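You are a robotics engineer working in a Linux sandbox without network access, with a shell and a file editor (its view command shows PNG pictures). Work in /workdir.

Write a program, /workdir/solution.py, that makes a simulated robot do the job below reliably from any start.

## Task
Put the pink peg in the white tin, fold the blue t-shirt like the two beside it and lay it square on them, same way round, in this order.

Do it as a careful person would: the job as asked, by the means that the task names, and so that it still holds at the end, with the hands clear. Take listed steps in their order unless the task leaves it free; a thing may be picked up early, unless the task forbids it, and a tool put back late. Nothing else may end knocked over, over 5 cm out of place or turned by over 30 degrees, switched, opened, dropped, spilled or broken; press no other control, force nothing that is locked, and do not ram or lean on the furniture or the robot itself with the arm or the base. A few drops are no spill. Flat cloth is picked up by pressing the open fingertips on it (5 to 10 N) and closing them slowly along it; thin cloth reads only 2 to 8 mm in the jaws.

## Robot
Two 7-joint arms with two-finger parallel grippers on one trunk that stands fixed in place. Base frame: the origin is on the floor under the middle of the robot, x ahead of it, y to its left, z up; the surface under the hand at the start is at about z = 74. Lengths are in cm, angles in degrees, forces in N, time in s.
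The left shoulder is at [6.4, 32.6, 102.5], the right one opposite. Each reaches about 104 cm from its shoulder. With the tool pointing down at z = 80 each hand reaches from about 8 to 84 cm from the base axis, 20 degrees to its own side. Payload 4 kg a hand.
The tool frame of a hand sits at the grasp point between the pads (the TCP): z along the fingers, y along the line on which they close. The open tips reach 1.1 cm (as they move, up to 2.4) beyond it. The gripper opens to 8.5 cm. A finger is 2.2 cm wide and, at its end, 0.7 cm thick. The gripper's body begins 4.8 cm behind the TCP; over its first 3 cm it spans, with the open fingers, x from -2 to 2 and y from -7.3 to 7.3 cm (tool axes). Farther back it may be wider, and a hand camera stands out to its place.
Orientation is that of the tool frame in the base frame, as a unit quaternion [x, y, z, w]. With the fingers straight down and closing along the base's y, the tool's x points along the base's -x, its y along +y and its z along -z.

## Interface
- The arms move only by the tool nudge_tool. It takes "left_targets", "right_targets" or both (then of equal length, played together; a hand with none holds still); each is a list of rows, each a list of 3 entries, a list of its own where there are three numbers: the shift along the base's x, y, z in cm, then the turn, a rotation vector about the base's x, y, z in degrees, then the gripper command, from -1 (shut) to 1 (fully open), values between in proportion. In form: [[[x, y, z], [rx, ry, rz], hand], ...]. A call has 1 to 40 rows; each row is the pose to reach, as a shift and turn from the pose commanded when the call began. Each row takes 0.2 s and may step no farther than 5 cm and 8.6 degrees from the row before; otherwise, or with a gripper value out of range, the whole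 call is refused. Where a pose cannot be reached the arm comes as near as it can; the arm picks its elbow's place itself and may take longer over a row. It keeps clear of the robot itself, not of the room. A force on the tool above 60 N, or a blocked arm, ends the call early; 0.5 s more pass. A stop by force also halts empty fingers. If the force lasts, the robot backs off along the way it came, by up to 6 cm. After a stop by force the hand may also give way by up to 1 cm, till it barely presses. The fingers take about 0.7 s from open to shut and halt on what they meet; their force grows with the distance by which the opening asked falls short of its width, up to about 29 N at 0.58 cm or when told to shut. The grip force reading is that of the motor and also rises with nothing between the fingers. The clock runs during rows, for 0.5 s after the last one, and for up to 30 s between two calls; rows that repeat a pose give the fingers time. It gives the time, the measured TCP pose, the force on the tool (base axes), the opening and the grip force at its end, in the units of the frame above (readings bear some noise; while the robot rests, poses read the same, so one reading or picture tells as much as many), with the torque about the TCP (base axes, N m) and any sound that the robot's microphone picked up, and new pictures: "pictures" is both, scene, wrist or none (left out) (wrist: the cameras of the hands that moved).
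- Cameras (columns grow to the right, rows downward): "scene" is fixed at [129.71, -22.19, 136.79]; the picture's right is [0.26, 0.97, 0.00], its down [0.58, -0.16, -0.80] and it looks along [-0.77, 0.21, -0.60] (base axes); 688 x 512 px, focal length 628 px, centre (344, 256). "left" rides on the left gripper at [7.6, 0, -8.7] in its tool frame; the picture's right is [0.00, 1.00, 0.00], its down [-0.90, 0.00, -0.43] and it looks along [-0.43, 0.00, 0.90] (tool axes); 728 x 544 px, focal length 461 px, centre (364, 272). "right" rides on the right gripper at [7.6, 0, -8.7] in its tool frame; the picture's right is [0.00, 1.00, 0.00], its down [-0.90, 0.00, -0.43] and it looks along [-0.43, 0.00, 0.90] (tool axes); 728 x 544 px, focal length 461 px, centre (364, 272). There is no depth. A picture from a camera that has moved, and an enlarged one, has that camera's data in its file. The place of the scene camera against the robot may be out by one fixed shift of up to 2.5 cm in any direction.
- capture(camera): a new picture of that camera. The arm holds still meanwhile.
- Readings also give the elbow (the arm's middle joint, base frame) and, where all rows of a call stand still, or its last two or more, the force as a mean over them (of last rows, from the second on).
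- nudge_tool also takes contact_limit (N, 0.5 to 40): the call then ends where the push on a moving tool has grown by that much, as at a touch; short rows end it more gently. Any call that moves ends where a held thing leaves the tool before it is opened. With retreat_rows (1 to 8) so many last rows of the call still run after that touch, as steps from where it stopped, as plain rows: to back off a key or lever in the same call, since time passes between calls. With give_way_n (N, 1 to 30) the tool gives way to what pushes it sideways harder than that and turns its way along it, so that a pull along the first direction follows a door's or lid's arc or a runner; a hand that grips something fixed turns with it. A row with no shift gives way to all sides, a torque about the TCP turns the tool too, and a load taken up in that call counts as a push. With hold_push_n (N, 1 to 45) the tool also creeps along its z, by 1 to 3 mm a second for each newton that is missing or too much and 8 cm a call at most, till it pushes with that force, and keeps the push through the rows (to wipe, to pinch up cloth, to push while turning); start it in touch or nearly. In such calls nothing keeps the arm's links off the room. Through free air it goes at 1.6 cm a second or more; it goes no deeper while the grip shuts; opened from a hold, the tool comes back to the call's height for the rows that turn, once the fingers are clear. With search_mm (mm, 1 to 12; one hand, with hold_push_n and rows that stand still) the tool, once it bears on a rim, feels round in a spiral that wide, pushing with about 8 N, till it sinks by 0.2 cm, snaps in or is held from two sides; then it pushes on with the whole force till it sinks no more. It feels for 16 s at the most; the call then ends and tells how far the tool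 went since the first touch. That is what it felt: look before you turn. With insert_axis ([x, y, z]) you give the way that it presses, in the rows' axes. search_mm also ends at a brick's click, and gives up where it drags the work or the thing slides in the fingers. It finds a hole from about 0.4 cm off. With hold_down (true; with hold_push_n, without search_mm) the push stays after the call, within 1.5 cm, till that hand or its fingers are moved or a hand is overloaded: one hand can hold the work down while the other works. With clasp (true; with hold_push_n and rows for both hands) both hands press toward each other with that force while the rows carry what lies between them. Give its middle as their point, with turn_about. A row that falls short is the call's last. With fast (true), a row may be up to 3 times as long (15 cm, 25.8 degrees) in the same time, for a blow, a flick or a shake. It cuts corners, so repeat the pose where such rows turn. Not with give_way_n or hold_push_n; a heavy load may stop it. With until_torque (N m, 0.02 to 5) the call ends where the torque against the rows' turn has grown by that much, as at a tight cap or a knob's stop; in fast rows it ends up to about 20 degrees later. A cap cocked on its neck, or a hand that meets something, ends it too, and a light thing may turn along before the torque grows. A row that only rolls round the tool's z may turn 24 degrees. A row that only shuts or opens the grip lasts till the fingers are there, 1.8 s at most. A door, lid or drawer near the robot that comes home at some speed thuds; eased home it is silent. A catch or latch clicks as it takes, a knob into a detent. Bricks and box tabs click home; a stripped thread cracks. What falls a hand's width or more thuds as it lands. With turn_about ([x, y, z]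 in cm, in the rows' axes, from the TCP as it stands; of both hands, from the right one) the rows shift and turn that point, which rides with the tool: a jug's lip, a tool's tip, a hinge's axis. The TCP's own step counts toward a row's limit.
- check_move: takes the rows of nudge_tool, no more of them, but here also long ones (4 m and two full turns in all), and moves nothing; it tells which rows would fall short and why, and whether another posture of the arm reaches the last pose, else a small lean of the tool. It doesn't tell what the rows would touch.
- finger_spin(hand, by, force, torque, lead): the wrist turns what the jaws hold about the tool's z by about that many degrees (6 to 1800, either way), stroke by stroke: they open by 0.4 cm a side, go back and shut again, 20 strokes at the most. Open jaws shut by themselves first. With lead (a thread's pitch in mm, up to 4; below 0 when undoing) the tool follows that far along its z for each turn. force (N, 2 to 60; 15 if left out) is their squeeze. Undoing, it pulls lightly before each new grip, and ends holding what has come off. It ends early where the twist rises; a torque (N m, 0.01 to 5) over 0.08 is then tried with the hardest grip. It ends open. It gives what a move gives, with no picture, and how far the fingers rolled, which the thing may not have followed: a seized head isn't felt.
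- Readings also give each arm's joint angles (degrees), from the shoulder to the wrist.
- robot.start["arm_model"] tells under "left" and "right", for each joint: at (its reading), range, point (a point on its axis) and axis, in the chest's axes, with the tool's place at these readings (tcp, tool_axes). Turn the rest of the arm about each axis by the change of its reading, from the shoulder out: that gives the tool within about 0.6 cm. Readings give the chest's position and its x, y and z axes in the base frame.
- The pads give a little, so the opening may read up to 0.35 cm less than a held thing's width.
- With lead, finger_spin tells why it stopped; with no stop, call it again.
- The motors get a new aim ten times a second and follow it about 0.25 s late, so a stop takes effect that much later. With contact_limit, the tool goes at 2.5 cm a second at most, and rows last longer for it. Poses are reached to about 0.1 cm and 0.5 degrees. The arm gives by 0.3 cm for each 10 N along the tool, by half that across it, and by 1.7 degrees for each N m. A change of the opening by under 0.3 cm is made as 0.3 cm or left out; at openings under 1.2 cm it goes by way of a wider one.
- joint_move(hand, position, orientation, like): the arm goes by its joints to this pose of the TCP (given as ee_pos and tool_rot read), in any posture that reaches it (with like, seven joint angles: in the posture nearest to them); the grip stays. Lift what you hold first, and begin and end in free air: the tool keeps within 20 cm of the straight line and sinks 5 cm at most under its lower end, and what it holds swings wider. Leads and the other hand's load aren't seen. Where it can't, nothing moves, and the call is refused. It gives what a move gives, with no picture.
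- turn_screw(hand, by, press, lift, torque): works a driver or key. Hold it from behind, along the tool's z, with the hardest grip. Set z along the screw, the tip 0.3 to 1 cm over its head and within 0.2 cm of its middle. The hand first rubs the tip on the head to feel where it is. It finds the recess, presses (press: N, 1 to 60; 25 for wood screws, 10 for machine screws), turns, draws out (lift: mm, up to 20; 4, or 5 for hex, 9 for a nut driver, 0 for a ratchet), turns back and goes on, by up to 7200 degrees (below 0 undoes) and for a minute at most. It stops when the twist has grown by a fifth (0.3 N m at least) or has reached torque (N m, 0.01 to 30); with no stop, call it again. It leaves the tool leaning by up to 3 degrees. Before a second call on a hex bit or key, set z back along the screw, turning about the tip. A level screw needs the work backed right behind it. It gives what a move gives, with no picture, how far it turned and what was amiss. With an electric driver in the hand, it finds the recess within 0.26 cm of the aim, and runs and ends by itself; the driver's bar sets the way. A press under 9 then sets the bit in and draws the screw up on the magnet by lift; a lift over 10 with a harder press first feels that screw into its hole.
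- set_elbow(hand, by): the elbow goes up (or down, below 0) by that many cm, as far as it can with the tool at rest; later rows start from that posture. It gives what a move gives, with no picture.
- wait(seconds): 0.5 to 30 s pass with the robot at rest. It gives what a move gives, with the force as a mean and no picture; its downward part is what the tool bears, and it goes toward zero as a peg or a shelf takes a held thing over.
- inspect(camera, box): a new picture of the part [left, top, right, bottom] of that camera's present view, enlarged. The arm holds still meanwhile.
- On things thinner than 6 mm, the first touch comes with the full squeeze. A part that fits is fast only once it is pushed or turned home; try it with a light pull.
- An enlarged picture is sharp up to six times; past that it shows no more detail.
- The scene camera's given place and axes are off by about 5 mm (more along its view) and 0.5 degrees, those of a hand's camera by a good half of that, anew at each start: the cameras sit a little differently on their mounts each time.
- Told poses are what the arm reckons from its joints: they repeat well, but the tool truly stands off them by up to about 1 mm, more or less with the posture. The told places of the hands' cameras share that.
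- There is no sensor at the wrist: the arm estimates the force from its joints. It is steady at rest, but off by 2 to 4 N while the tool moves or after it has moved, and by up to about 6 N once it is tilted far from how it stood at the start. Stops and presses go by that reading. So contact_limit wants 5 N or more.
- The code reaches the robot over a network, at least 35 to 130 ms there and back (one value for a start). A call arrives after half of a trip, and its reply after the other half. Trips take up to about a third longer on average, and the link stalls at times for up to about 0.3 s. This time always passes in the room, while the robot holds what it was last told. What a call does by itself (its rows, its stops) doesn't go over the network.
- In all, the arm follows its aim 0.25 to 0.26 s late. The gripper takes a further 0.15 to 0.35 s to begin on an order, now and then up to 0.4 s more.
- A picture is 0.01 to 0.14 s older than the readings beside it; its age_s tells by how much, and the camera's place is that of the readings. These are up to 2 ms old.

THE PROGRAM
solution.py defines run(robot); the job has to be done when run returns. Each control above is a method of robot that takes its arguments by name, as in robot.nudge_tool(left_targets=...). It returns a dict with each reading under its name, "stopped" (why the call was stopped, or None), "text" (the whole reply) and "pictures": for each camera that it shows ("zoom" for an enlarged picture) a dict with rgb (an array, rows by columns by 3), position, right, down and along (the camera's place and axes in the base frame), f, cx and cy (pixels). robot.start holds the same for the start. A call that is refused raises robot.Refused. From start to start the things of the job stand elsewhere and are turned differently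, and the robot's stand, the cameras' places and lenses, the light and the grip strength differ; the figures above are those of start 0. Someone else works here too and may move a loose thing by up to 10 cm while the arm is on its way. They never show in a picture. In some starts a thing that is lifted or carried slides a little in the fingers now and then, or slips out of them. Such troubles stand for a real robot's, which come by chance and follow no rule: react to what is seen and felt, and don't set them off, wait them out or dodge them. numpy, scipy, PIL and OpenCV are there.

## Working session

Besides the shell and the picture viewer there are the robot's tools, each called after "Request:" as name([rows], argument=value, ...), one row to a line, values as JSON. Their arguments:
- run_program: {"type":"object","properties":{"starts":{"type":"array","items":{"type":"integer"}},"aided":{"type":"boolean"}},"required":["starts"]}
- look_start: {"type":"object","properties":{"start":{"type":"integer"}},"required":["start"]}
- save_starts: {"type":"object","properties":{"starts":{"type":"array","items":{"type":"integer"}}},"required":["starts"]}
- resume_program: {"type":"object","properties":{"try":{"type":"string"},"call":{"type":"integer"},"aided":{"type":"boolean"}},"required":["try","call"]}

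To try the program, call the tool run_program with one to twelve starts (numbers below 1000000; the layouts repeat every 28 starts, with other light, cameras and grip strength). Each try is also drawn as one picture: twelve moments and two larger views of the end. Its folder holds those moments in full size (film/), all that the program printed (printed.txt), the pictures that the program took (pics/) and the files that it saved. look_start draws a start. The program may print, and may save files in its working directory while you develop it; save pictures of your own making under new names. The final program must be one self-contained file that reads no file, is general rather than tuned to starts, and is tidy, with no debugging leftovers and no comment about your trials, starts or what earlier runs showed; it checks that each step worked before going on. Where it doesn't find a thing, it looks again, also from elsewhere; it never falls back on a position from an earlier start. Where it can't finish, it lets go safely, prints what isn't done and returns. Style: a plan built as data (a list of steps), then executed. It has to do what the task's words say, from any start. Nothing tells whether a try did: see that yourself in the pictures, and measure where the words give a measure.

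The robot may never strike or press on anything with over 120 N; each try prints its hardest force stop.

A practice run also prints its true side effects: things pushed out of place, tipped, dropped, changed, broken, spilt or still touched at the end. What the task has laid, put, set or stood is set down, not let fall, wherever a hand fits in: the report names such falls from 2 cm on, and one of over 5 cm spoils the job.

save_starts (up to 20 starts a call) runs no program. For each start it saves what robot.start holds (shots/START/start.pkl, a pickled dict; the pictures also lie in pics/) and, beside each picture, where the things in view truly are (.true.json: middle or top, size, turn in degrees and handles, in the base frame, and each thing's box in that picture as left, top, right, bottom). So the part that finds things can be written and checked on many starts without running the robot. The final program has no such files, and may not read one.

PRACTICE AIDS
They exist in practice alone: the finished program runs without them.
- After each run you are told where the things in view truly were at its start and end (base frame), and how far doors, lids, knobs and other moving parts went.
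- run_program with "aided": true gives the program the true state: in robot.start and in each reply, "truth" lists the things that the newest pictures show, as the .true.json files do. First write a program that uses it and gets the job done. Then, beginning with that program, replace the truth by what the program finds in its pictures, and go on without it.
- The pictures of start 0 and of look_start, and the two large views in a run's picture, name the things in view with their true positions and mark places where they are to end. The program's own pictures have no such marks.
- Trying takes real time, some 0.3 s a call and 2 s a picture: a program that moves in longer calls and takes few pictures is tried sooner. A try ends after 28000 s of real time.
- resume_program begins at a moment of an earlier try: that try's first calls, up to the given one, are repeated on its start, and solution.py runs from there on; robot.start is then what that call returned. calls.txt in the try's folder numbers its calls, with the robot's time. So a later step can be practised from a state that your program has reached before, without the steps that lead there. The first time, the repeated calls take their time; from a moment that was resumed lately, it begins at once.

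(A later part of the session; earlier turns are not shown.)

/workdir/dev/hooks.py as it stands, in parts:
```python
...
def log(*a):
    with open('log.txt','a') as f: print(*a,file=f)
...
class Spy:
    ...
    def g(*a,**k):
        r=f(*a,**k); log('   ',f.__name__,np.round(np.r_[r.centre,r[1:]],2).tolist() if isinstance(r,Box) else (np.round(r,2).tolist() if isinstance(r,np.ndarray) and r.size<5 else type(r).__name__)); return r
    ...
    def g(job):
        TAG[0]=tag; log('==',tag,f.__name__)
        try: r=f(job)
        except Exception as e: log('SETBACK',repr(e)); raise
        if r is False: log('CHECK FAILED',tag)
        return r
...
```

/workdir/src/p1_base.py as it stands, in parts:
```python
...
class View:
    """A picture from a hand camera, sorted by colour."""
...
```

```bash
cd /workdir && cat src/p3_cloth.py
```

```text
# ---------------------------------------------------------------- the t-shirt

K = dict(c=1.8, d=1.2, DU=30.6, dv=8.7, dl=7.0, vt=31.0, hem1=-3.4, sl1=2.6, sweep1=4.5, lift1=0.0, hs1=1.3, open1=3.0, arc1=11.0,
         c2=1.8, d2=1.2, end2=-3.0, hem2=-0.3, sweep2=4.5, lift2=0.0, hs2=1.9, hh2=1.3, open2=3.0, arc2=0.8,
         w3=4.0, in3=1.6, side3=1.6, end3=0.5, sweep3=3.5, lift3=1.0, h3=2.8, arc3=0.8, lean3=0,
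         w4=5.5, in4=1.8, side4=1.8, t4=-12.0, e4=-0.6, h4=1.3, open4=4.5, tilt4=16, span4=0.3,
         pat1=0, pat2=0, pat3=0, hp=1.2)

Grip = namedtuple('Grip', 'xy heading lean', defaults=(UPRIGHT,))

SHIRT_LENGTH = 43.3
FOLDED_WIDTH = 18.1
LAY_HEADING = 100.0
TOLERANCE = 2.5


def pinch(job, grips, opening=3.5, least=0.12, thickness=0.3):
    """Presses the open fingertips on the cloth and closes them along it."""
    arms = job.arms
    poses = {hand: reach(hand, above(grip.xy, thickness), grip.heading, grip.lean, opening, level=True)
             for hand, grip in grips.items()}

    def raised(height):
        lifted = {}
        for hand, pose in poses.items():
            slant = 1.1 * np.radians(pose.lean)
            lifted[hand] = pose._replace(tip=pose.tip + np.r_[slant, height + np.linalg.norm(slant)])
        return lifted

    arms.travel(raised(9), rest=1)
    if not all(still_there(arms.picture(hand), 'blue', job.shirt, 0.4, grip.xy) for hand, grip in grips.items()):
        raise Setback('the t-shirt is not where it was seen')
    arms.move([raised(3), raised(0.3)])
    arms.grip(grips, opening, rest=2, hold_push_n=7)
    arms.grip(grips, 0, hold_push_n=7)
    if min(arms.width(hand) for hand in grips) < least:
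        raise Setback('a pinch took too little cloth')


def carry(job, waypoints, **options):
    job.arms.move(waypoints, **options)
    if not all(job.arms.holds(hand) for hand in HANDS):
        raise Setback('the t-shirt slipped out of the fingers')


def release(job, opening, stroke):
    """Opens both hands, strokes the pinched edge out flat, and lifts them clear."""
    arms = job.arms
    arms.grip(HANDS, opening)
    arms.move([{hand: arms.shifted(hand, stroke + (0, 0, height)) for hand in HANDS} for height in (0, 2.5)], step=1.5)
    arms.rise(HANDS, 7)


def pat(job, hand, points, heading, height):
    """Presses the cloth flat with the fingertips, one point after the other."""
    waypoints = [{hand: reach(hand, above(xy, height + lift), heading, opening=4.0, level=True)}
                 for xy in points for lift in (4.3, 1, 0, 0, 4.3)]
    job.arms.travel({hand: reach(hand, above(points[0], height + 9), heading, opening=4.0)})
    job.arms.move(waypoints, step=3)
    job.arms.rise([hand], 5)


def spread_and_fold_first_side(job):
    """Hangs the shirt out by one side, lays it face down toward the robot and folds that side in."""
    arms, job.frame = job.arms, None
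    job.locate_pile()
    job.locate_shirt()
    side = free_side(job.shirt)
    if side is None:
        raise Setback('no side of the t-shirt lies free')
    hem, sleeve = side
    corner = hem.point + 1.3 * (unit(hem.before) + unit(hem.after))
    cuff = sleeve.point + K['c'] * unit(sleeve.after) + K['d'] * unit(sleeve.before)
    heading = heading_of(cuff - SHOULDER['left'][:2]) - 10
    ducking = np.clip(2.2 * (corner[0] - 40), 0, 28) * (hem.after < 45)
    pinch(job, {'left': Grip(cuff, heading, 10 * unit(heading)),
                'right': Grip(corner, hem.after, ducking * unit(hem.after + 15))})

    pile_side = outline_of(job.pile)[:, 1].max()
    middle = np.array([max(51.0, job.table_edge + 15.5), max(8.0, pile_side + 10.5 + SHIRT_LENGTH / 2)])
    frame = Frame(middle - SHIRT_LENGTH / 2 * unit(LAY_HEADING), LAY_HEADING)
    forward = unit(LAY_HEADING - 90)
    span, lead, far, near = K['DU'], K['dv'], K['vt'], -13.0
    hanging_heading = {'left': 25.0, 'right': 45.0}
    final_heading = {'left': wrap(heading + LAY_HEADING + 61 - sleeve.after), 'right': LAY_HEADING}

    def hands(hem_v, hem_height, sleeve_v, sleeve_height, lean=0.0, turned=0.0, slack=0.0):
        tips = {'right': above(frame.xy(1.3 + slack, hem_v), hem_height),
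                'left': above(frame.xy(1.3 + span - slack, sleeve_v), sleeve_height)}
        return {hand: reach(hand, tips[hand], blend(hanging_heading[hand], final_heading[hand], turned), lean * forward)
                for hand in HANDS}

    def hanging(v, height, lean, slack=0.0):
        return hands(v, height, v, height + lead, lean, slack=slack)

    halfway = (cuff + frame.xy(1.3 + span, far - 4)) / 2
    swung = unit((heading_of(cuff - corner) + LAY_HEADING) / 2)
    carry(job, [{'left': arms.shifted('left', (-1, 2, 10)), 'right': arms.shifted('right', (0, 0, 6))}])
    carry(job, [{'left': reach('left', above(halfway, 28), 0, 30 * unit(0)),
                 'right': reach('right', above(halfway - 30 * swung, 22), 15, max(ducking, 15) * unit(15))},
                hanging(far - 3, 42.5, 42, 0.3), hanging(far, 42, 45, 0.3)], rest=3)
    carry(job, [hanging(far, 37.5, 45, 0.3), hanging(far - 9, 30, 40, 0.2), hanging(near + 4, 5, 8),
                hands(near, 1.5, near - K['dl'], 3)], step=3.5)
    carry(job, [hands(blend(near, K['hem1'], share), 1.2 + 3.8 * rise,
                      blend(near - K['dl'], K['sl1'], share), K['hs1'] + K['arc1'] * rise, turned=share)
                for share, rise in arc(6)], step=3.5)
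    release(job, K['open1'], np.r_[K['sweep1'] * forward, K['lift1']])
    if K['pat1']:
        pat(job, 'left', [frame.xy(u, v) for v in (-5, -1.5, 2) for u in (29,)], LAY_HEADING - 90, 0.7)
    job.frame = frame


def first_side_folded(job):
    """Whether the shirt lies face down with a straight fold; the frame is set on that fold."""
    if job.frame is None:
        return False
    job.locate_shirt(job.frame.xy(SHIRT_LENGTH / 2, -7))
    u, v = job.frame.uv(job.shirt)
    near = (v < -5) & (u > 3) & (u < 36)
    job.frame = job.frame.along(fit_line(u[near], v[near]))
    hem, sleeve = (job.frame.uv(corner.point) for corner in far_corners(job))
    u, v = job.frame.uv(job.shirt)
    collar = v[u > u.max() - 1.2]
    log('M1 hem', hem.round(1), 'tip', sleeve.round(1), 'top', round(u.max(), 1), 'collar',
        round(collar.min(), 1), round(collar.max(), 1), 'line', round(job.frame.heading, 1), 'vmin', round(v.min(), 1))
    return (not shows_print(job) and abs(np.ptp(u) - SHIRT_LENGTH) < 4 and v.min() > -3
            and abs(hem[1] - 25) < 4 and abs(sleeve[1] - 34.5) < 5)


def shows_print(job):
    (x0, y0), (x1, y1) = job.shirt.min(axis=0), job.shirt.max(axis=0)
    inside = [(x, y) for x in np.arange(x0, x1) for y in np.arange(y0, y1)
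              if cv2.pointPolygonTest(job.shirt.astype(np.float32), (x, y), True) > 1.5]
    return job.view.shows('white', np.array(inside), 1.0).sum() > 15


def far_corners(job):
    """The hem corner and the sleeve tip of the side that is still to be folded."""
    u, v = job.frame.uv(job.shirt)
    return [sharp_corner(job.shirt, job.shirt[np.argmax(v + slant * u)]) for slant in (-1.0, 0.15)]


def fold_second_side(job):
    frame = job.frame
    hem, sleeve = far_corners(job)
    points = {'right': hem.point + 1.3 * (unit(hem.before) + unit(hem.after)),
              'left': sleeve.point + K['c2'] * unit(sleeve.after) + K['d2'] * unit(sleeve.before)}
    start = {hand: frame.uv(points[hand]) for hand in HANDS}
    if start['right'][1] < FOLDED_WIDTH + 1 or start['left'][1] < FOLDED_WIDTH + 8:
        raise Setback('the second side of the t-shirt does not lie flat')
    headings = {'left': frame.heading - 175, 'right': frame.heading}
    pinch(job, {hand: Grip(points[hand], headings[hand]) for hand in HANDS})

    top = frame.uv(job.shirt)[0].max()
    flat = {'right': start['right'],
            'left': np.array([top - 11.0 + 0.48 * K['c2'] - 0.87 * K['d2'], start['right'][1] + 10.9 - 0.87 * K['c2'] - 0.48 * K['d2']])}
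    landing = {'left': K['hs2'], 'right': K['hh2']}
    short = {'left': -K['end2'], 'right': -K['hem2']}

    def pose(hand, share, rise):
        u, v = blend(start[hand], flat[hand], min(1.0, 2.7 * share))
        radius = flat[hand][1] - 1.5 - FOLDED_WIDTH
        xy = frame.xy(u, blend(v, FOLDED_WIDTH - radius + short[hand], share))
        return reach(hand, above(xy, blend(0.5, landing[hand], share) + K['arc2'] * radius * rise), headings[hand])

    job.arms.rise(HANDS, 1.0)
    carry(job, [{hand: pose(hand, share, rise) for hand in HANDS} for share, rise in arc(7)], step=3.5)
    release(job, K['open2'], np.r_[K['sweep2'] * unit(frame.heading + 90), K['lift2']])
    if K['pat2']:
        pat(job, 'left', [frame.xy(u, v) for v in (14, 11, 8, 5) for u in (29,)], frame.heading - 90, 1.0)


def straighten_frame(job, middle, first, last):
    """The frame along the middle of the shirt's two long edges, and its width at two places."""
    u, v = job.frame.uv(job.shirt)
    body = (u > first) & (u < last)
    near, far = (fit_line(u[body & side], v[body & side]) for side in (v < middle, v > middle))
    return job.frame.along((near + far) / 2), np.polyval(far - near, [first, last])


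def second_side_folded(job):
    """Whether the shirt is a strip; if so, the frame is set at the middle of its hem."""
    job.locate_shirt(job.frame.xy(SHIRT_LENGTH / 2, 3))
    frame, job.widths = straighten_frame(job, FOLDED_WIDTH / 2, 4, 36)
    u, v = frame.uv(job.shirt)
    log('M2 width', job.widths.round(1), 'head', round(frame.heading, 1), 'v', round(v.min(), 1), round(v.max(), 1), 'u', round(u.min(), 1), round(u.max(), 1))
    if np.abs(job.widths - FOLDED_WIDTH).max() > 4.5 or np.abs(v).max() > FOLDED_WIDTH / 2 + 4.5:
        return False
    job.frame = Frame(frame.xy(np.median(u[(u < 10) & (np.abs(v) < 7)]), 0), frame.heading)
    return True


def fold_in_half(job):
    """Takes the shoulders and brings the collar end down onto the hem."""
    frame = job.frame
    u, v = frame.uv(job.shirt)
    across = {hand: SIDE[hand] * (job.widths[1] / 2 - K['side3']) for hand in HANDS}
    start = {hand: u[np.abs(v - across[hand]) < 0.5].max() - K['in3'] for hand in HANDS}
    if min(start.values()) < SHIRT_LENGTH - 9:
        raise Setback('the shoulders of the t-shirt do not lie flat')
    log('M2 start', np.round(list(start.values()), 1), round(u.max(), 1))
    headings = {'left': frame.heading - 90, 'right': frame.heading + 90}
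    leans = {'left': (UPRIGHT, K['lean3'] * unit(frame.heading)), 'right': (24 * unit(frame.heading - 83), 14 * unit(frame.heading - 45))}
    pinch(job, {hand: Grip(frame.xy(start[hand], across[hand]), headings[hand], leans[hand][0]) for hand in HANDS}, K['w3'])

    def pose(hand, share, rise):
        end = u.max() - start[hand] + K['end3']
        height = blend(0.5, K['h3'], share) + K['arc3'] * rise * (start[hand] - end) / 2
        return reach(hand, above(frame.xy(blend(start[hand], end, share), across[hand]), height),
                     headings[hand], blend(*leans[hand], share))

    job.arms.rise(HANDS, 1.0)
    carry(job, [{hand: pose(hand, share, rise) for hand in HANDS} for share, rise in arc(9)], step=3.5)
    release(job, 3.0, np.r_[-K['sweep3'] * unit(frame.heading), K['lift3']])
    if K['pat3']:
        pat(job, 'right', [frame.xy(u, v) for u in (17, 10, 3) for v in (-4.5, 4.5)], frame.heading, 1.2)


def folded_in_half(job):
    job.locate_shirt(job.frame.xy(SHIRT_LENGTH / 4, -6))
    job.frame, job.widths = straighten_frame(job, 0, 4, 17)
    u, v = job.frame.uv(job.shirt)
    log('M3 width', job.widths.round(1), 'head', round(job.frame.heading, 1), 'v', round(v.min(), 1), round(v.max(), 1), 'u', round(u.min(), 1), round(u.max(), 1))
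    if np.ptp(u) > SHIRT_LENGTH / 2 + 7:
        job.frame, job.widths = straighten_frame(job, 0, 4, 36)
        return False
    return shows_print(job)


def lay_on_pile(job):
    """Takes all layers at the two open corners, lets the fold hang, and lays it down fold first."""
    arms, frame = job.arms, job.frame
    u, v = frame.uv(job.shirt)
    if u.min() < -7 or u.max() > SHIRT_LENGTH / 2 + 7 or np.abs(v).max() > FOLDED_WIDTH / 2 + 4.5:
        raise Setback('the folded t-shirt does not lie flat on the table')
    job.locate_pile(job.pile.centre - (3, 0))
    half_span = job.widths[0] / 2 - K['side4']
    shoulders = max(u[side * v > 3].min() for side in SIDE.values()) + 1.2
    held = max(0.0, shoulders, 2 * u.max() - SHIRT_LENGTH + 1.2) + K['in4']
    headings = {'left': frame.heading - 135, 'right': frame.heading - 45}
    tilts = {'left': 10, 'right': K['tilt4']}
    log('M4 held', round(held, 1))
    pinch(job, {hand: Grip(frame.xy(held, SIDE[hand] * half_span), headings[hand], tilts[hand] * unit(headings[hand]))
                for hand in HANDS}, K['w4'], least=0.5, thickness=0.6)

    pile = Frame(job.pile.centre, job.pile.heading)
    source, hang = frame.heading - 180, u.max() - held

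    def hands(middle, height, share=1.0):
        heading = blend(source, pile.heading, share)
        leans = {'left': 15 * unit(heading - 90), 'right': 16 * unit(heading + 110)}
        return {hand: reach(hand, above(middle + SIDE[hand] * (half_span - K['span4']) * unit(heading + 90), height),
                            min(headings[hand] + heading - source, 143), leans[hand]) for hand in HANDS}

    lifted, fold = frame.xy(held + 12, 0), K['t4']
    end = hang - np.ptp(u) / 2 + K['e4']
    carry(job, [hands(frame.xy(held + 4, 0), 10, 0), hands(lifted, 24, 0)], step=3, rest=1)
    behind = np.array([frame.xy(a, b) for a in np.arange(3.0, 7.1) for b in np.arange(-6.0, 6.1)])
    view = arms.picture('left')
    log('M4 behind', view.shows('blue', behind).sum(), view.shows('table', behind).sum())
    if view.shows('blue', behind).sum() > 100:
        raise Setback('the hem of the t-shirt stayed on the table')
    carry(job, [hands((lifted + pile.xy(fold, 0)) / 2, 30, 0.5), hands(pile.xy(fold, 0), 29)], step=3, rest=2)
    if not still_there(arms.picture('left'), 'red', outline_of(job.pile), PILE_HEIGHT - 0.4, job.pile.centre):
        raise Setback('the pile is not where it was seen')
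    carry(job, [hands(pile.xy(fold, 0), PILE_HEIGHT + hang - 0.5), hands(pile.xy(fold + 6, 0), PILE_HEIGHT + hang - 4),
                hands(pile.xy(end - 3, 0), PILE_HEIGHT + 4.3), hands(pile.xy(end, 0), PILE_HEIGHT + K['h4'])], step=2.5)
    release(job, K['open4'], np.array([0, 0, 0.5]))
    pat(job, 'right', [pile.xy(a, b) for a in (-8, -4, 0, 4, 7.5) for b in (-4.3, 4.3)], pile.heading, PILE_HEIGHT + K['hp'])


def lies_on_pile(job):
    job.look_at(job.pile.centre)
    outlines = job.view.patches('blue', PILE_HEIGHT + 1.0, join=5)
    if outlines:
        u, v = Frame(job.pile.centre, job.pile.heading).uv(outlines[0])
        edges = np.array([-u.min(), u.max(), -v.min(), v.max()]) - np.repeat([job.pile.length, job.pile.width], 2) / 2
        log('M5 edges', edges.round(1), 'pile', np.round(job.pile[1:], 1))
        if np.abs(edges).max() < TOLERANCE + 0.5:
            return True
    job.locate_shirt(job.frame.xy(SHIRT_LENGTH / 4, -6))
    return False
```

```bash
cd /workdir && cat dev/sm.py dev/st.py dev/v.py; ls runs/013_start10 runs/013_start20; grep -v ' mv ' runs/013_start10/log.txt | tail -60
```

```text
import sys,glob,re,pickle,os,numpy as np
# compact summary of a run's logs
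for R in sorted(glob.glob(f'/workdir/runs/{sys.argv[1]}_start*'),key=lambda r:int(r.split('start')[1])):
    if sys.argv[2:] and R.split('start')[1] not in sys.argv[2:]: continue
    L=open(R+'/log.txt').read().split('\n'); print('#',R.split('start')[1],L[0][4:].replace("'","").replace(': ','=')); st=''; pw=(9,9); out=''
    for l in L:
        if l.startswith('=='):
            st=l[3:5]
            if st[0]=='c' and out: print('  ',out); out=''
        w=[float(x) for x in re.findall(r' w=([\d.]+)',l)]
        if len(w)==2:
            if max(w)<1.5 and min(pw)>1.5 and st[0]=='c': out+=f'{st} {w} '
            pw=w
        if 'truth' in l and 'top_z' in l: out+='z'+re.search(r"top_z': ([\d.]+)",l).group(1)+' '
        if l.startswith('M'): out+=re.sub(r' +',' ',l[3:])+' '
        if 'SETBACK' in l or 'FAILED' in l: print('   !!',st,l[:150])
        if 'STOP' in l or 'SHORT' in l: print('   !',l.split()[0],st,l[max(l.find('STOP'),l.find('SHORT')):].replace('out of reach, approached as far as the arm can','')[:120])
    print('  ',out)
    if os.path.exists(R+'/truth.pkl'):
        T=pickle.load(open(R+'/truth.pkl','rb')); b=T['blue t-shirt']; r=T['folded red t-shirt']
        a=np.radians(r['yaw']+90); A=np.array([[np.cos(a),np.sin(a)],[np.sin(a),-np.cos(a)]]); f=lambda p:(A@(np.array(p[:2])-r['centre'][:2])).round(1).tolist()
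        print('   TRUE','centre',f(b['centre']),'neck',f(b['neck']),'corners',[f(c) for c in b['corners']],'zc',b['centre'][2])
import sys,glob,pickle; sys.path.insert(0,'/workdir/dev')
from lib0 import *
# st.py run [stages 1234] [starts] : zoomed ortho of the check picture after each cloth step
run=sys.argv[1]; stages=(sys.argv[2] if len(sys.argv)>2 else '1234'); only=sys.argv[3:]
rows=[]; res=float(__import__('os').environ.get('RES',.13))
for R in sorted(glob.glob(f'/workdir/runs/{run}_start*'),key=lambda r:int(r.split('start')[1])):
    if only and R.split('start')[1] not in only: continue
    row=[]; ok=False
    for st in stages:
        fs=sorted(glob.glob(R+f'/*_k{st}_*.pkl')); fs=fs[:1] if st=='4' else fs[-1:]
        hx,hy={'1':(20,25),'2':(13,25),'3':(13,15),'4':(16,14)}[st]
        if len(stages)>1: hx=20 if '1' in stages else 16
        if not fs: row.append(np.zeros((int(2*hx/res),int(2*hy/res),3),np.uint8)); continue
        P=pickle.load(open(fs[0],'rb')); z={'1':74.4,'2':74.6,'3':75,'4':79}[st]; ok=True
        o=ortho(P,z).astype(int); m=(o[...,2]>o[...,0]*1.5+5)&(o[...,2]>o[...,1]*1.2)
        m=cv2.morphologyEx(m.astype(np.uint8),cv2.MORPH_OPEN,np.ones((7,7)))
        r,c=np.nonzero(m); cx,cy=(round(30+(r.min()+r.max())/16),round(-50+(c.min()+c.max())/16)) if len(r) else (60,0)
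        kw=dict(x=(cx-hx,cx+hx),y=(cy-hy,cy+hy),res=res)
        im=ortho(P,z,**kw); im=np.clip(im*(190/np.percentile(im,90)),0,255).astype(np.uint8)[::-1,::-1].copy()
        cv2.putText(im,R.split('start')[-1],(5,20),0,.6,(0,0,0),2); row.append(im[:int(2*hx/res),:int(2*hy/res)])
    if ok: rows.append(np.hstack(row))
n=min(len(rows),max(1,1650//rows[0].shape[1]))
while len(rows)%n: rows.append(np.zeros_like(rows[0]))
cv2.imwrite('/workdir/view/a.png',np.vstack([np.hstack(rows[i:i+n]) for i in range(0,len(rows),n)])[...,::-1])
import sys,pickle,numpy as np,cv2
sys.path.insert(0,'/workdir/dev')
from lib0 import *
# usage: v.py out cols scale files...   (prefix o: for ortho)
out,cols,sc=sys.argv[1],int(sys.argv[2]),float(sys.argv[3])
ims=[]
for f in sys.argv[4:]:
    o=f.startswith('o:'); f=f[2:] if o else f
    if f.endswith('.pkl'): P=pickle.load(open(f,'rb'))
    else:
        P={'rgb':cv2.imread(f)[...,::-1].copy()}
        if o: P.update({k:np.array(v) for k,v in json.load(open(f[:-3]+'json')).items()})
    im=grid(ortho(P)) if o else P['rgb'].copy()
    cv2.putText(im,f.split('/')[-1][:-4],(5,im.shape[0]-8),0,.7,(255,255,255),2)
    ims.append(cv2.resize(im,None,fx=sc,fy=sc,interpolation=cv2.INTER_AREA if sc<1 else cv2.INTER_CUBIC))
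H=max(i.shape[0] for i in ims);W=max(i.shape[1] for i in ims)
ims=[np.pad(i,((0,H-i.shape[0]),(0,W-i.shape[1]),(0,0))) for i in ims]
while len(ims)%cols: ims.append(np.zeros_like(ims[0]))
cv2.imwrite('/workdir/view/'+out+'.png',np.vstack([np.hstack(ims[i:i+cols]) for i in range(0,len(ims),cols)])[...,::-1])
runs/013_start10:
004_p0_right.pkl
006_p0_right.pkl
008_p0_left.pkl
010_p1_right.pkl
012_p1_left.pkl
014_p1_left.pkl
016_p1_left.pkl
027_q1_right.pkl
029_p2_right.pkl
031_p2_right.pkl
033_p2_right.pkl
039_p2_right.pkl
041_p2_right.pkl
047_q2_right.pkl
049_c1_right.pkl
051_c1_left.pkl
053_c1_left.pkl
054_c1_right.pkl
066_k1_left.pkl
068_c2_left.pkl
069_c2_right.pkl
079_k2_left.pkl
081_c3_left.pkl
082_c3_right.pkl
089_k3_right.pkl
091_k3_left.pkl
093_c3_left.pkl
094_c3_right.pkl
101_k3_right.pkl
103_k3_left.pkl
105_c3_left.pkl
106_c3_right.pkl
113_k3_right.pkl
115_k3_left.pkl
calls.txt
film
film.png
log.txt
pics
printed.txt
solution.py
truth.pkl

runs/013_start20:
004_p0_right.pkl
006_p0_right.pkl
008_p0_left.pkl
010_p0_left.pkl
012_p1_right.pkl
014_p1_left.pkl
016_p1_left.pkl
018_p1_left.pkl
029_q1_right.pkl
031_p2_right.pkl
033_p2_right.pkl
035_p2_right.pkl
041_p2_right.pkl
043_p2_right.pkl
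049_q2_right.pkl
051_c1_right.pkl
053_c1_left.pkl
055_c1_left.pkl
056_c1_right.pkl
068_k1_left.pkl
070_c2_left.pkl
071_c2_right.pkl
081_k2_left.pkl
083_c3_left.pkl
084_c3_right.pkl
094_k3_left.pkl
096_c4_right.pkl
098_c4_left.pkl
099_c4_right.pkl
104_c4_left.pkl
106_c4_left.pkl
111_k4_right.pkl
113_k4_left.pkl
115_c4_right.pkl
117_c4_left.pkl
118_c4_right.pkl
125_k4_right.pkl
127_k4_left.pkl
129_c4_right.pkl
131_c4_left.pkl
132_c4_right.pkl
139_k4_right.pkl
141_k4_left.pkl
143_c4_right.pkl
145_c4_left.pkl
146_c4_right.pkl
153_k4_right.pkl
155_k4_left.pkl
calls.txt
film
film.png
log.txt
pics
printed.txt
solution.py
truth.pkl
39 shot 039_p2_right.pkl
    find_tin [76.81, -29.78, 89.74, 12.77, 9.14]
41 shot 041_p2_right.pkl
== q2 peg_in_tin
47 shot 047_q2_right.pkl
    find_peg [76.69, -29.58, 89.93, 7.51, 2.27]
    find_tin [76.86, -29.77, 89.92, 12.92, 9.12]
== c1 spread_and_fold_first_side
49 shot 049_c1_right.pkl
    find_pile [55.52, -31.18, 13.92, 21.65, 17.67]
51 shot 051_c1_left.pkl
53 shot 053_c1_left.pkl
54 shot 054_c1_right.pkl
== k1 first_side_folded
66 shot 066_k1_left.pkl
   truth {'centre': [57.9, 11.4, 74.5], 'corners': [[43.0, 27.5, 75.5], [50.5, -12.0, 75.1], [73.9, -9.7, 75.3], [77.9, 24.9, 74.1]], 'top_z': 76.7, 'own_corners': [[73.7, -9.7, 74.2], [58.3, -9.1, 74.6], [57.1, 22.0, 75.2], [77.9, 24.9, 74.1]], 'lies_open': 0.77, 'neck': [52.4, 30.3, 74.2]}
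M1 hem [-4.1 24. ] tip [28.2 36.1] top 41.3 collar 3.1 17.2 line 102.1 vmin -0.3
== c2 fold_second_side
68 shot 068_c2_left.pkl
69 shot 069_c2_right.pkl
== k2 second_side_folded
79 shot 079_k2_left.pkl
   truth {'centre': [56.1, 10.9, 74.8], 'corners': [[44.2, 27.6, 75.5], [52.0, -12.2, 75.1], [68.9, -10.3, 75.2], [61.7, 31.1, 74.4]], 'top_z': 76.9, 'own_corners': [[63.3, -11.0, 75.2], [59.7, -9.1, 74.6], [58.3, 21.6, 75.0], [50.0, 20.3, 75.6]], 'lies_open': 0.54, 'neck': [53.7, 30.4, 74.2]}
M2 width [18.1 19.9] head 100.6 v -9.8 10.1 u -3.8 41.0
== c3 fold_in_half
M2 start [40.8 40.7] 44.0
81 shot 081_c3_left.pkl
82 shot 082_c3_right.pkl
SETBACK Setback('a pinch took too little cloth')
== k3 folded_in_half
89 shot 089_k3_right.pkl
   truth {'centre': [56.3, 12.2, 74.7], 'corners': [[44.4, 27.4, 75.0], [52.5, -10.8, 75.1], [69.2, -8.7, 75.3], [62.6, 31.7, 74.5]], 'top_z': 76.8, 'own_corners': [[63.7, -9.4, 75.2], [60.1, -7.6, 74.6], [58.4, 22.7, 75.0], [50.0, 21.2, 75.6]], 'lies_open': 0.53, 'neck': [53.7, 31.3, 74.2]}
91 shot 091_k3_left.pkl
   truth {'centre': [56.3, 12.2, 74.7], 'corners': [[44.4, 27.4, 75.0], [52.5, -10.8, 75.1], [69.2, -8.7, 75.3], [62.6, 31.7, 74.5]], 'top_z': 76.8, 'own_corners': [[63.7, -9.4, 75.2], [60.1, -7.6, 74.6], [58.4, 22.7, 75.0], [50.0, 21.2, 75.6]], 'lies_open': 0.53, 'neck': [53.7, 31.3, 74.2]}
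M3 width [17.5 18.8] head 103.6 v -9.6 11.2 u 0.4 45.0
CHECK FAILED k3
== c3 fold_in_half
M2 start [41.7 40.5] 44.9
93 shot 093_c3_left.pkl
94 shot 094_c3_right.pkl
SETBACK Setback('a pinch took too little cloth')
== k3 folded_in_half
101 shot 101_k3_right.pkl
   truth {'centre': [56.6, 13.2, 74.7], 'corners': [[44.6, 27.8, 74.8], [53.0, -9.9, 75.1], [69.6, -7.6, 75.3], [62.4, 33.0, 74.4]], 'top_z': 76.8, 'own_corners': [[64.1, -8.4, 75.2], [60.6, -6.6, 74.6], [58.6, 23.8, 75.0], [50.2, 22.0, 75.6]], 'lies_open': 0.53, 'neck': [53.5, 32.2, 74.2]}
103 shot 103_k3_left.pkl
   truth {'centre': [56.6, 13.2, 74.7], 'corners': [[44.6, 27.8, 74.8], [53.0, -9.9, 75.1], [69.6, -7.6, 75.3], [62.4, 33.0, 74.4]], 'top_z': 76.8, 'own_corners': [[64.1, -8.4, 75.2], [60.6, -6.6, 74.6], [58.6, 23.8, 75.0], [50.2, 22.0, 75.6]], 'lies_open': 0.53, 'neck': [53.5, 32.2, 74.2]}
M3 width [17.4 18.7] head 103.7 v -9.7 10.7 u 1.3 45.6
CHECK FAILED k3
== c3 fold_in_half
M2 start [42.8 40.9] 45.6
105 shot 105_c3_left.pkl
106 shot 106_c3_right.pkl
SETBACK Setback('a pinch took too little cloth')
== k3 folded_in_half
113 shot 113_k3_right.pkl
   truth {'centre': [56.7, 14.1, 74.7], 'corners': [[44.5, 28.3, 74.9], [53.5, -9.0, 75.1], [70.1, -6.6, 75.3], [62.3, 34.0, 74.4]], 'top_z': 76.8, 'own_corners': [[64.6, -7.4, 75.2], [61.0, -5.6, 74.6], [58.6, 24.8, 75.0], [50.2, 22.9, 75.6]], 'lies_open': 0.53, 'neck': [53.4, 33.1, 74.2]}
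115 shot 115_k3_left.pkl
   truth {'centre': [56.7, 14.1, 74.7], 'corners': [[44.5, 28.3, 74.9], [53.5, -9.0, 75.1], [70.1, -6.6, 75.3], [62.3, 34.0, 74.4]], 'top_z': 76.8, 'own_corners': [[64.6, -7.4, 75.2], [61.0, -5.6, 74.6], [58.6, 24.8, 75.0], [50.2, 22.9, 75.6]], 'lies_open': 0.53, 'neck': [53.4, 33.1, 74.2]}
M3 width [17.2 18.6] head 104.1 v -9.8 10.5 u 2.2 46.4
CHECK FAILED k3
```

```bash
cd /workdir && R=runs/013_start10; python dev/v.py out 3 0.75 $R/079_k2_left.pkl $R/081_c3_left.pkl $R/091_k3_left.pkl $R/093_c3_left.pkl $R/105_c3_left.pkl $R/115_k3_left.pkl; sed -n '/== c3/,/== k3/p' $R/log.txt | head -14 | cut -c1-260; cat dev/lib0.py dev/r1.py
```

```text
== c3 fold_in_half
M2 start [40.8 40.7] 44.0
80 mv t=154.6 |l [61.2,30.0,85.6] Fz=-1.5 w=4.2 j=[-8,45,-20,79,16,59,-25] |r [44.2,26.7,85.8] Fz=0.6 w=3.87 j=[43,65,-58,62,77,72,91]  
81 shot 081_c3_left.pkl
82 shot 082_c3_right.pkl
83 mv t=155.9 |l [61.1,30.0,76.9] Fz=1.1 w=4.2 j=[-6,52,-17,82,18,48,-27] |r [44.4,26.7,77.2] Fz=-0.2 w=3.87 j=[43,72,-55,65,82,66,84]  
84 mv t=157.6 |l [61.2,29.9,76.7] Fz=5.9 w=3.93 j=[-7,52,-17,83,18,48,-26] |r [44.6,26.8,76.8] Fz=4.8 w=3.87 j=[43,72,-54,65,82,65,85]  
85 mv t=159.0 |l [61.2,29.9,76.8] Fz=6.4 w=0.0 j=[-6,52,-17,82,18,48,-27] |r [44.7,26.8,76.9] Fz=5.8 w=0.36 j=[43,72,-54,65,83,65,84]  
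SETBACK Setback('a pinch took too little cloth')
86 mv t=160.5 |l [61.2,29.9,76.9] Fz=3.0 w=3.0 j=[-6,52,-17,82,18,48,-27] |r [44.7,26.8,76.9] Fz=0.7 w=3.36 j=[43,72,-54,65,83,65,84]  
87 mv t=161.7 |l [61.1,30.1,88.4] Fz=-0.6 w=3.0 j=[-8,43,-19,77,14,63,-24] |r [44.7,26.8,88.4] Fz=-1.2 w=3.36 j=[43,64,-59,60,76,74,93]  
== k3 folded_in_half
== c3 fold_in_half
M2 start [41.7 40.5] 44.9
import numpy as np, cv2, pickle, json, time
from scipy.spatial.transform import Rotation as Rot
HANDS=('left','right')
def log(*a):
    with open('log.txt','a') as f: print(*a,file=f)
DOWN=np.diag([-1.,1.,-1.])
def rv(v): return Rot.from_rotvec(np.radians(v)).as_matrix()
def tool(yaw=0.,tilt=0.,toward=0.):
    """fingers down, turned by yaw; then fingers leaned by tilt toward the heading 'toward'"""
    a=np.radians(toward)
    return rv(tilt*np.array([np.sin(a),-np.cos(a),0.]))@rv([0,0,yaw])@DOWN
def gcmd(w): return float(np.clip(w/8.5*2-1,-1,1))
class Bot:
    def __init__(s,robot):
        s.r=robot; s.last=robot.start; s.n=0
        s.w={h:(8.5 if s.last[h+'_gripper_width']>8 else (0 if s.last[h+'_gripper_width']<1.2 else s.last[h+'_gripper_width'])) for h in HANDS}
    def pos(s,h): return np.array(s.last[h+'_ee_pos'],float)
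    def rot(s,h): return Rot.from_quat(s.last[h+'_tool_rot']).as_matrix()
    def report(s,tag=''):
        L=s.last
        log(f"[{tag}] t={L['t']:.1f} stop={L['stopped']}",*[f"| {h[0]} p={np.round(L[h+'_ee_pos'],1).tolist()} F={L[h+'_contact_force']} w={L[h+'_gripper_width']} j={np.round(L[h+'_joint angles']).astype(int).tolist()}" for h in HANDS])
    def play(s,paths,tag='',**kw):
        """paths: hand -> list of (p,R,w), one per row"""
        n=len(next(iter(paths.values())))
        base={h:(s.pos(h),s.rot(h)) for h in paths}
        for a in range(0,n,40):
            args={}
            for h,P in paths.items():
                p0,R0=base[h]
                args[h+'_targets']=[[(np.array(p)-p0).tolist(),np.degrees(Rot.from_matrix(R@R0.T).as_rotvec()).tolist(),gcmd(w)] for p,R,w in P[a:a+40]]
                base[h]=(np.array(P[a:a+40][-1][0]),P[a:a+40][-1][1]); s.w[h]=P[a:a+40][-1][2]
            s.last=s.r.nudge_tool(**args,**kw)
            if s.last['stopped']: break
        s.report(tag)
        return s.last
    def go(s,step=4.5,tag='',hold=0,turn=8.0,ease=False,**kw):
        """left=/right= list of waypoints (p,R,w) (None keeps)"""
        W={h:kw.pop(h) for h in HANDS if h in kw}
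        W={h:([v] if isinstance(v,tuple) else v) for h,v in W.items()}
        cur={h:(s.pos(h),s.rot(h),s.w[h]) for h in W}
        paths={h:[] for h in W}
        for i in range(max(len(v) for v in W.values())):
            nx={}
            n=1
            for h in W:
                t=tuple(W[h][min(i,len(W[h])-1)])+(None,None)
                nx[h]=tuple(cur[h][k] if t[k] is None else t[k] for k in range(3))
                nx[h]=(np.array(nx[h][0],float),)+nx[h][1:]
                ang=np.degrees(Rot.from_matrix(nx[h][1]@cur[h][1].T).magnitude())
                n=max(n,int(np.ceil(np.linalg.norm(nx[h][0]-cur[h][0])/step)),int(np.ceil(ang/turn)))
            for h in W:
                v=Rot.from_matrix(nx[h][1]@cur[h][1].T).as_rotvec()
                for k in range(1,n+1):
                    u=k/n
                    paths[h].append((cur[h][0]+(nx[h][0]-cur[h][0])*u,Rot.from_rotvec(v*u).as_matrix()@cur[h][1],cur[h][2]+(nx[h][2]-cur[h][2])*u))
            cur=nx
        for h in W: paths[h]+=[paths[h][-1]]*hold
        return s.play(paths,tag,**kw)
    def grip(s,rows=1,tag='grip',hold=0,**kw):
        W={h:kw.pop(h) for h in HANDS if h in kw}
        return s.play({h:[(s.pos(h),s.rot(h),s.w[h]+(w-s.w[h])*min(1,k/rows)) for k in range(1,rows+1+hold)] for h,w in W.items()},tag,**kw)
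    def shot(s,cam,name=None):
        d=s.r.capture(camera=cam); P=d['pictures'][cam]
        s.n+=1
        pickle.dump(P,open(f'{name or s.n}_{cam}.pkl','wb'))
        for t in d.get('truth',[]) if isinstance(d.get('truth',[]),list) else d['truth'].get('things',[]):
            if t['name']=='blue t-shirt': log('   truth',name,{k:v for k,v in t.items() if k not in('box','name')})
        return P
def project(P,X):
    d=np.asarray(X,float)-P['position']
    z=d@P['along']
    return np.stack([P['cx']+P['f']*(d@P['right'])/z,P['cy']+P['f']*(d@P['down'])/z],-1)
def backproject(P,uv,z):
    uv=np.asarray(uv,float)
    d=P['along']+((uv[...,0]-P['cx'])/P['f'])[...,None]*P['right']+((uv[...,1]-P['cy'])/P['f'])[...,None]*P['down']
    return P['position']+d*((z-P['position'][2])/d[...,2])[...,None]
def ortho(P,z=74.2,x=(30,100),y=(-50,55),res=0.125):
    xs=np.arange(x[0],x[1],res); ys=np.arange(y[0],y[1],res)
    X=np.stack(np.broadcast_arrays(xs[:,None],ys[None,:],z),-1)
    uv=project(P,X).astype(np.float32)
    return cv2.remap(P['rgb'],uv[...,0],uv[...,1],cv2.INTER_LINEAR)
def grid(im,x=(30,100),y=(-50,55),res=0.125):
    im=im.copy(); o=im.copy()
    for a in range(int(np.ceil(x[0]/10)*10),int(x[1]),10):
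        r=int((a-x[0])/res); cv2.line(o,(0,r),(im.shape[1],r),(255,255,0),1); cv2.putText(im,str(a),(0,r-2),0,.4,(255,255,0),1); cv2.putText(o,str(a),(0,r-2),0,.4,(255,255,0),1)
    for a in range(int(np.ceil(y[0]/10)*10),int(y[1]),10):
        c=int((a-y[0])/res); cv2.line(o,(c,0),(c,im.shape[0]),(255,255,0),1); cv2.putText(im,str(a),(c+2,12),0,.4,(255,255,0),1); cv2.putText(o,str(a),(c+2,12),0,.4,(255,255,0),1)
    return cv2.addWeighted(im,.7,o,.3,0)
VAR={}
def views(job,tag):
    a=job.arms; c=job.pile.centre
    TAG[0]='k'+tag
    d=a.robot.r.inspect(camera='scene',box=scene_box(a,c)); pickle.dump(d['pictures']['zoom'],open(f'z{tag}_scene.pkl','wb'))
    lies_on_pile(job)
def scene_box(a,c):
    P=a.robot.r.capture(camera='scene')['pictures']['scene']
    d=np.r_[c,79]-P['position']; z=d@P['along']; u,v=P['cx']+P['f']*(d@P['right'])/z,P['cy']+P['f']*(d@P['down'])/z
    return [int(u-90),int(v-70),int(u+90),int(v+80)]
def pats(a,pts,base,h,w=3.0,up=5.5):
    W=[]
    for xy in pts:
        W+=[{'right':Pose(above(xy,base+z),0.,UPRIGHT,w)} for z in(up,h+1,h,h,up)]
    a.travel(W[0]); a.move(W,step=3)
def run(robot):
    job=Job(Spy(robot)); a=job.arms
    job.pile=Box(np.array([46.65,-27.7]),0.,21.7,17.8)
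    pile=Frame(job.pile.centre,0)
    pats(a,[pile.xy(u,v) for u in(-1,-5,-8.5,2,5,8) for v in(0,-6,6)],4.2,1.3)
    views(job,'a')
    pats(a,[pile.xy(u,v) for u in(0,-3,-7,3.5,6.5) for v in(-3,3)],4.2,1.0)
    views(job,'b')
    for v in(0,-5.5,5.5):
      for e in(12,-13):
        W=[{'right':Pose(above(pile.xy(u,v),4.2+z),0.,UPRIGHT,2.5)} for u,z in((0,6),(0,2.0),(e,1.6),(e,6))]
        a.travel(W[0]); a.move(W,step=2)
    views(job,'c')
```

View /workdir/view/out.png

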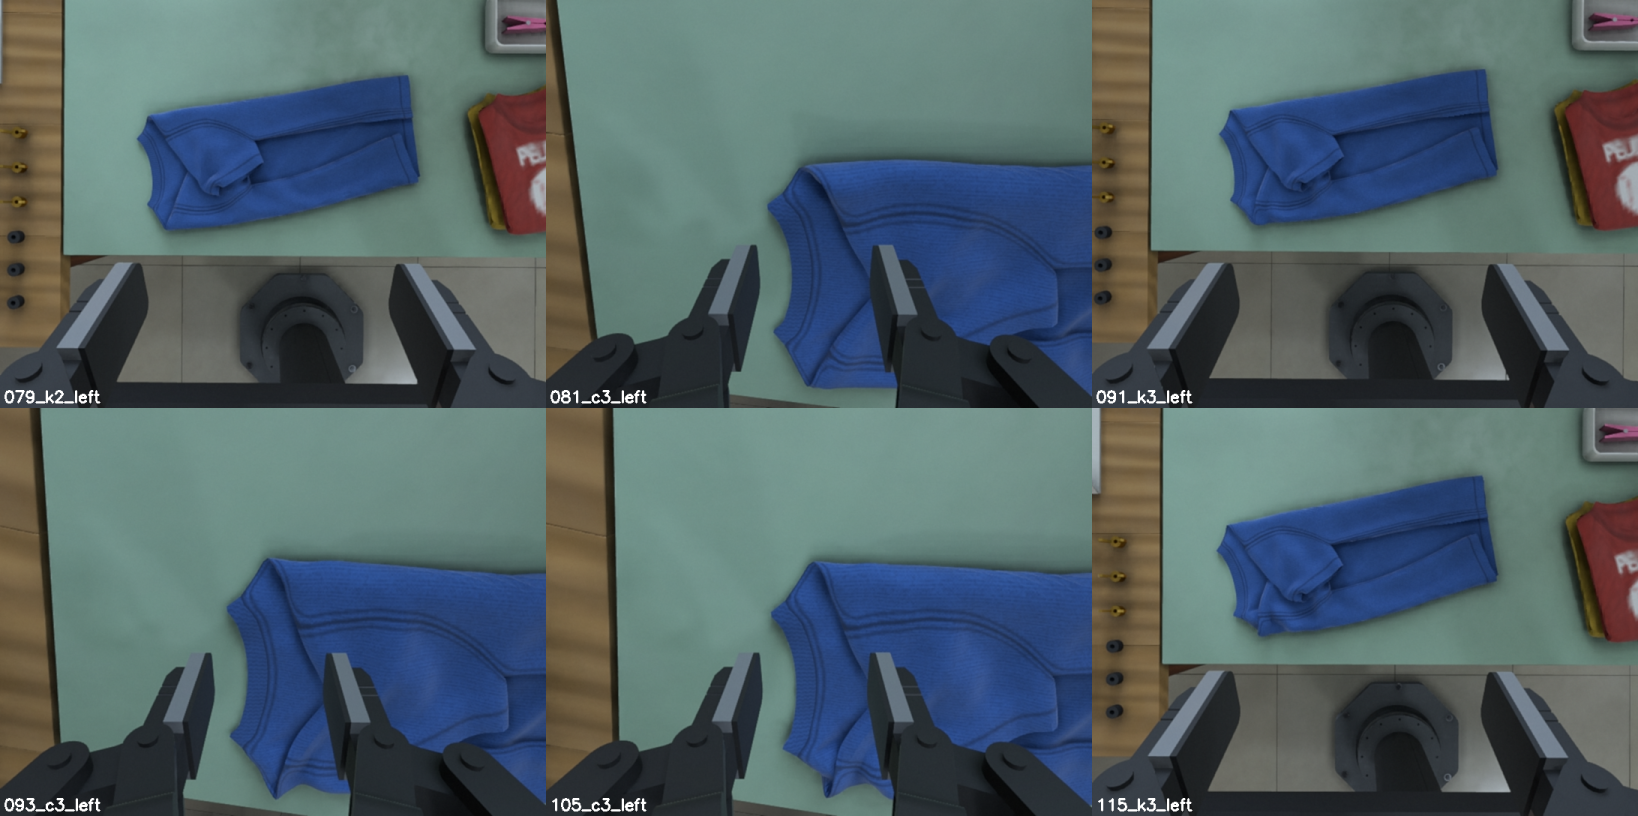

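```bash
cd /workdir && R=runs/013_start20; python dev/v.py out 3 0.75 $R/096_c4_right.pkl $R/104_c4_left.pkl $R/106_c4_left.pkl $R/113_k4_left.pkl runs/013_start0/1*_c4_left.pkl; grep -n 'find_pile' $R/log.txt; ls runs/013_start0/*c4*
```

```text
74:    find_pile [50.18, -24.63, -4.78, 21.76, 17.92]
133:    find_pile [50.24, -24.69, -4.08, 21.88, 17.83]
162:    find_pile [50.21, -24.62, -4.62, 21.88, 17.91]
185:    find_pile [50.2, -24.56, -5.4, 21.84, 17.97]
208:    find_pile [50.2, -24.62, -4.55, 21.92, 17.92]
runs/013_start0/096_c4_right.pkl
runs/013_start0/098_c4_left.pkl
runs/013_start0/099_c4_right.pkl
runs/013_start0/104_c4_left.pkl
runs/013_start0/106_c4_left.pkl
```

View /workdir/view/out.png

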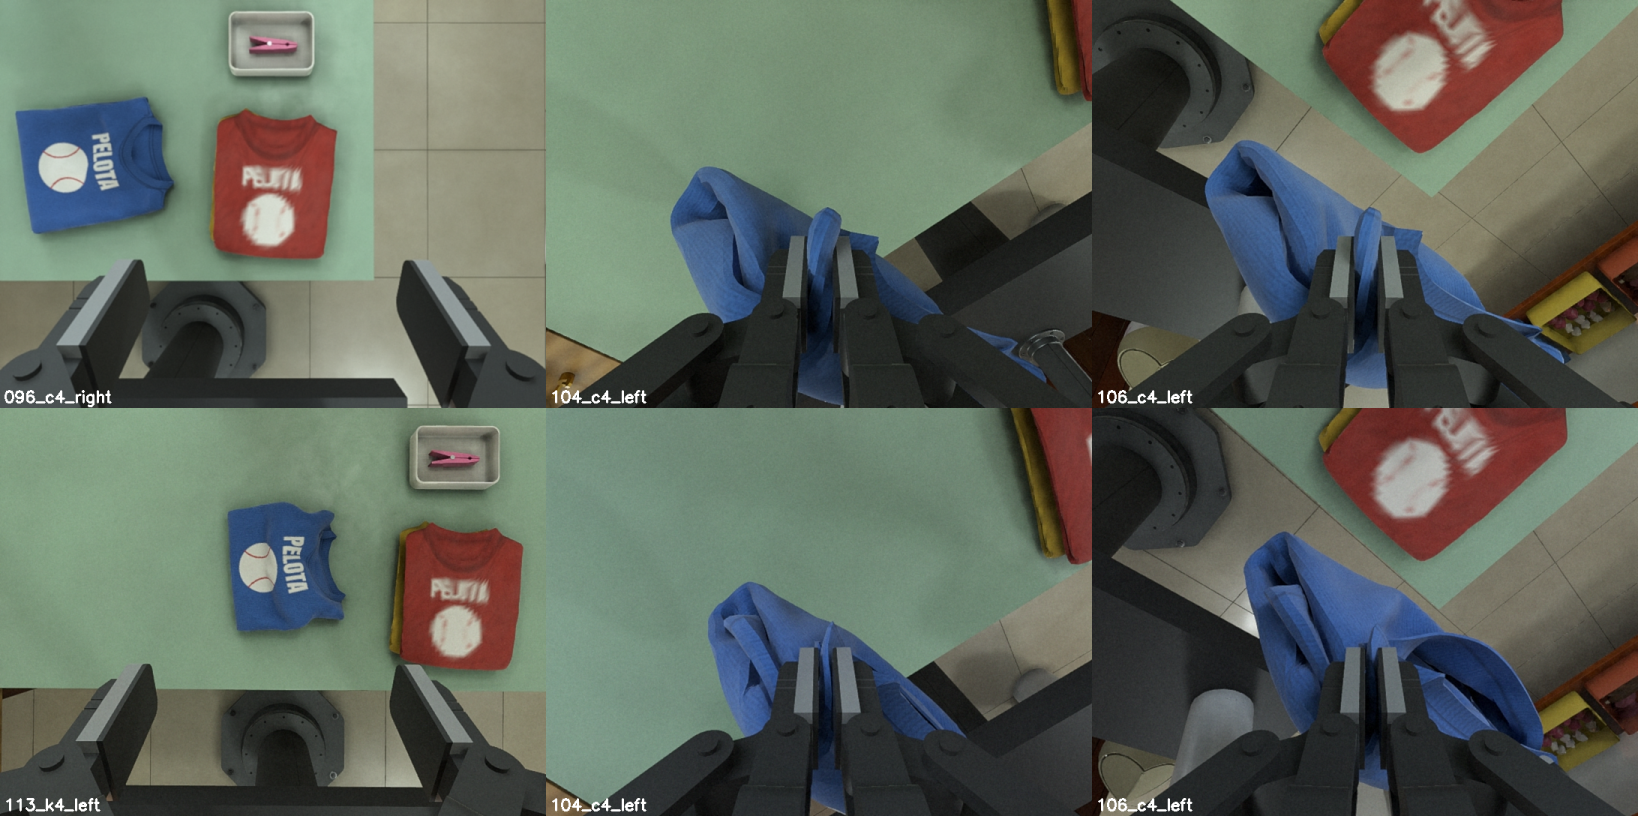

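```bash
cd /workdir && cat > /tmp/t.py <<'E'
import pickle,numpy as np,cv2,glob,sys
sys.path.insert(0,'/workdir'); import solution as S
for f in sorted(glob.glob('runs/013_start*/1[0-2][0-9]_c4_left.pkl')):
    P=pickle.load(open(f,'rb'))
    if P['w']>1.5 or P['position'][1]>-5: continue
    tone=np.log(cv2.GaussianBlur(P['rgb'].astype(np.float32),(0,0),.9)+4); red,blue=tone[...,0]-tone[...,1],tone[...,2]-tone[...,1]
    V=S.View(P,np.zeros(2),P['w'])
    plain=(abs(red)<.4)&(abs(blue)<.35); g=V.seen&plain&(red+blue<-.17); g2=g&(red<-.03)
    print(f[5:],'med',np.median(red[g]).round(2),np.median(blue[g]).round(2),g.mean().round(2),'| strict',np.median(red[g2]).round(2),np.median(blue[g2]).round(2),g2.mean().round(2), 'hist red',np.histogram(red[g],np.arange(-.3,.21,.05))[0]//1000)
E
python /tmp/t.py
```

```text
013_start0/106_c4_left.pkl med -0.19 -0.13 0.1 | strict -0.19 -0.13 0.1 hist red [ 0  6 29  1  1  0  1  0  0  0]
013_start20/106_c4_left.pkl med -0.05 -0.2 0.23 | strict -0.18 -0.19 0.12 hist red [ 0  1 35  2  6  6 37  0  0  0]
013_start21/104_c4_left.pkl med -0.18 -0.14 0.08 | strict -0.18 -0.14 0.08 hist red [ 0  0 28  1  0  0  0  0  0  0]
013_start23/111_c4_left.pkl med -0.19 -0.18 0.11 | strict -0.19 -0.18 0.1 hist red [ 0  8 25  1  3  2  1  0  0  0]
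013_start25/121_c4_left.pkl med -0.19 -0.15 0.12 | strict -0.19 -0.15 0.11 hist red [ 0  3 38  1  0  1  1  0  0  0]
013_start27/104_c4_left.pkl med -0.14 -0.12 0.14 | strict -0.14 -0.12 0.14 hist red [ 0  0 10 43  1  0  0  0  0  0]
013_start4/106_c4_left.pkl med -0.19 -0.15 0.11 | strict -0.19 -0.15 0.11 hist red [ 0  8 29  1  1  0  2  0  0  0]
013_start5/106_c4_left.pkl med -0.16 -0.19 0.1 | strict -0.16 -0.19 0.09 hist red [ 0  0 30  4  1  1  1  0  0  0]
013_start9/104_c4_left.pkl med -0.19 -0.16 0.12 | strict -0.19 -0.16 0.11 hist red [ 0  8 31  1  1  0  3  0  0  0]
```

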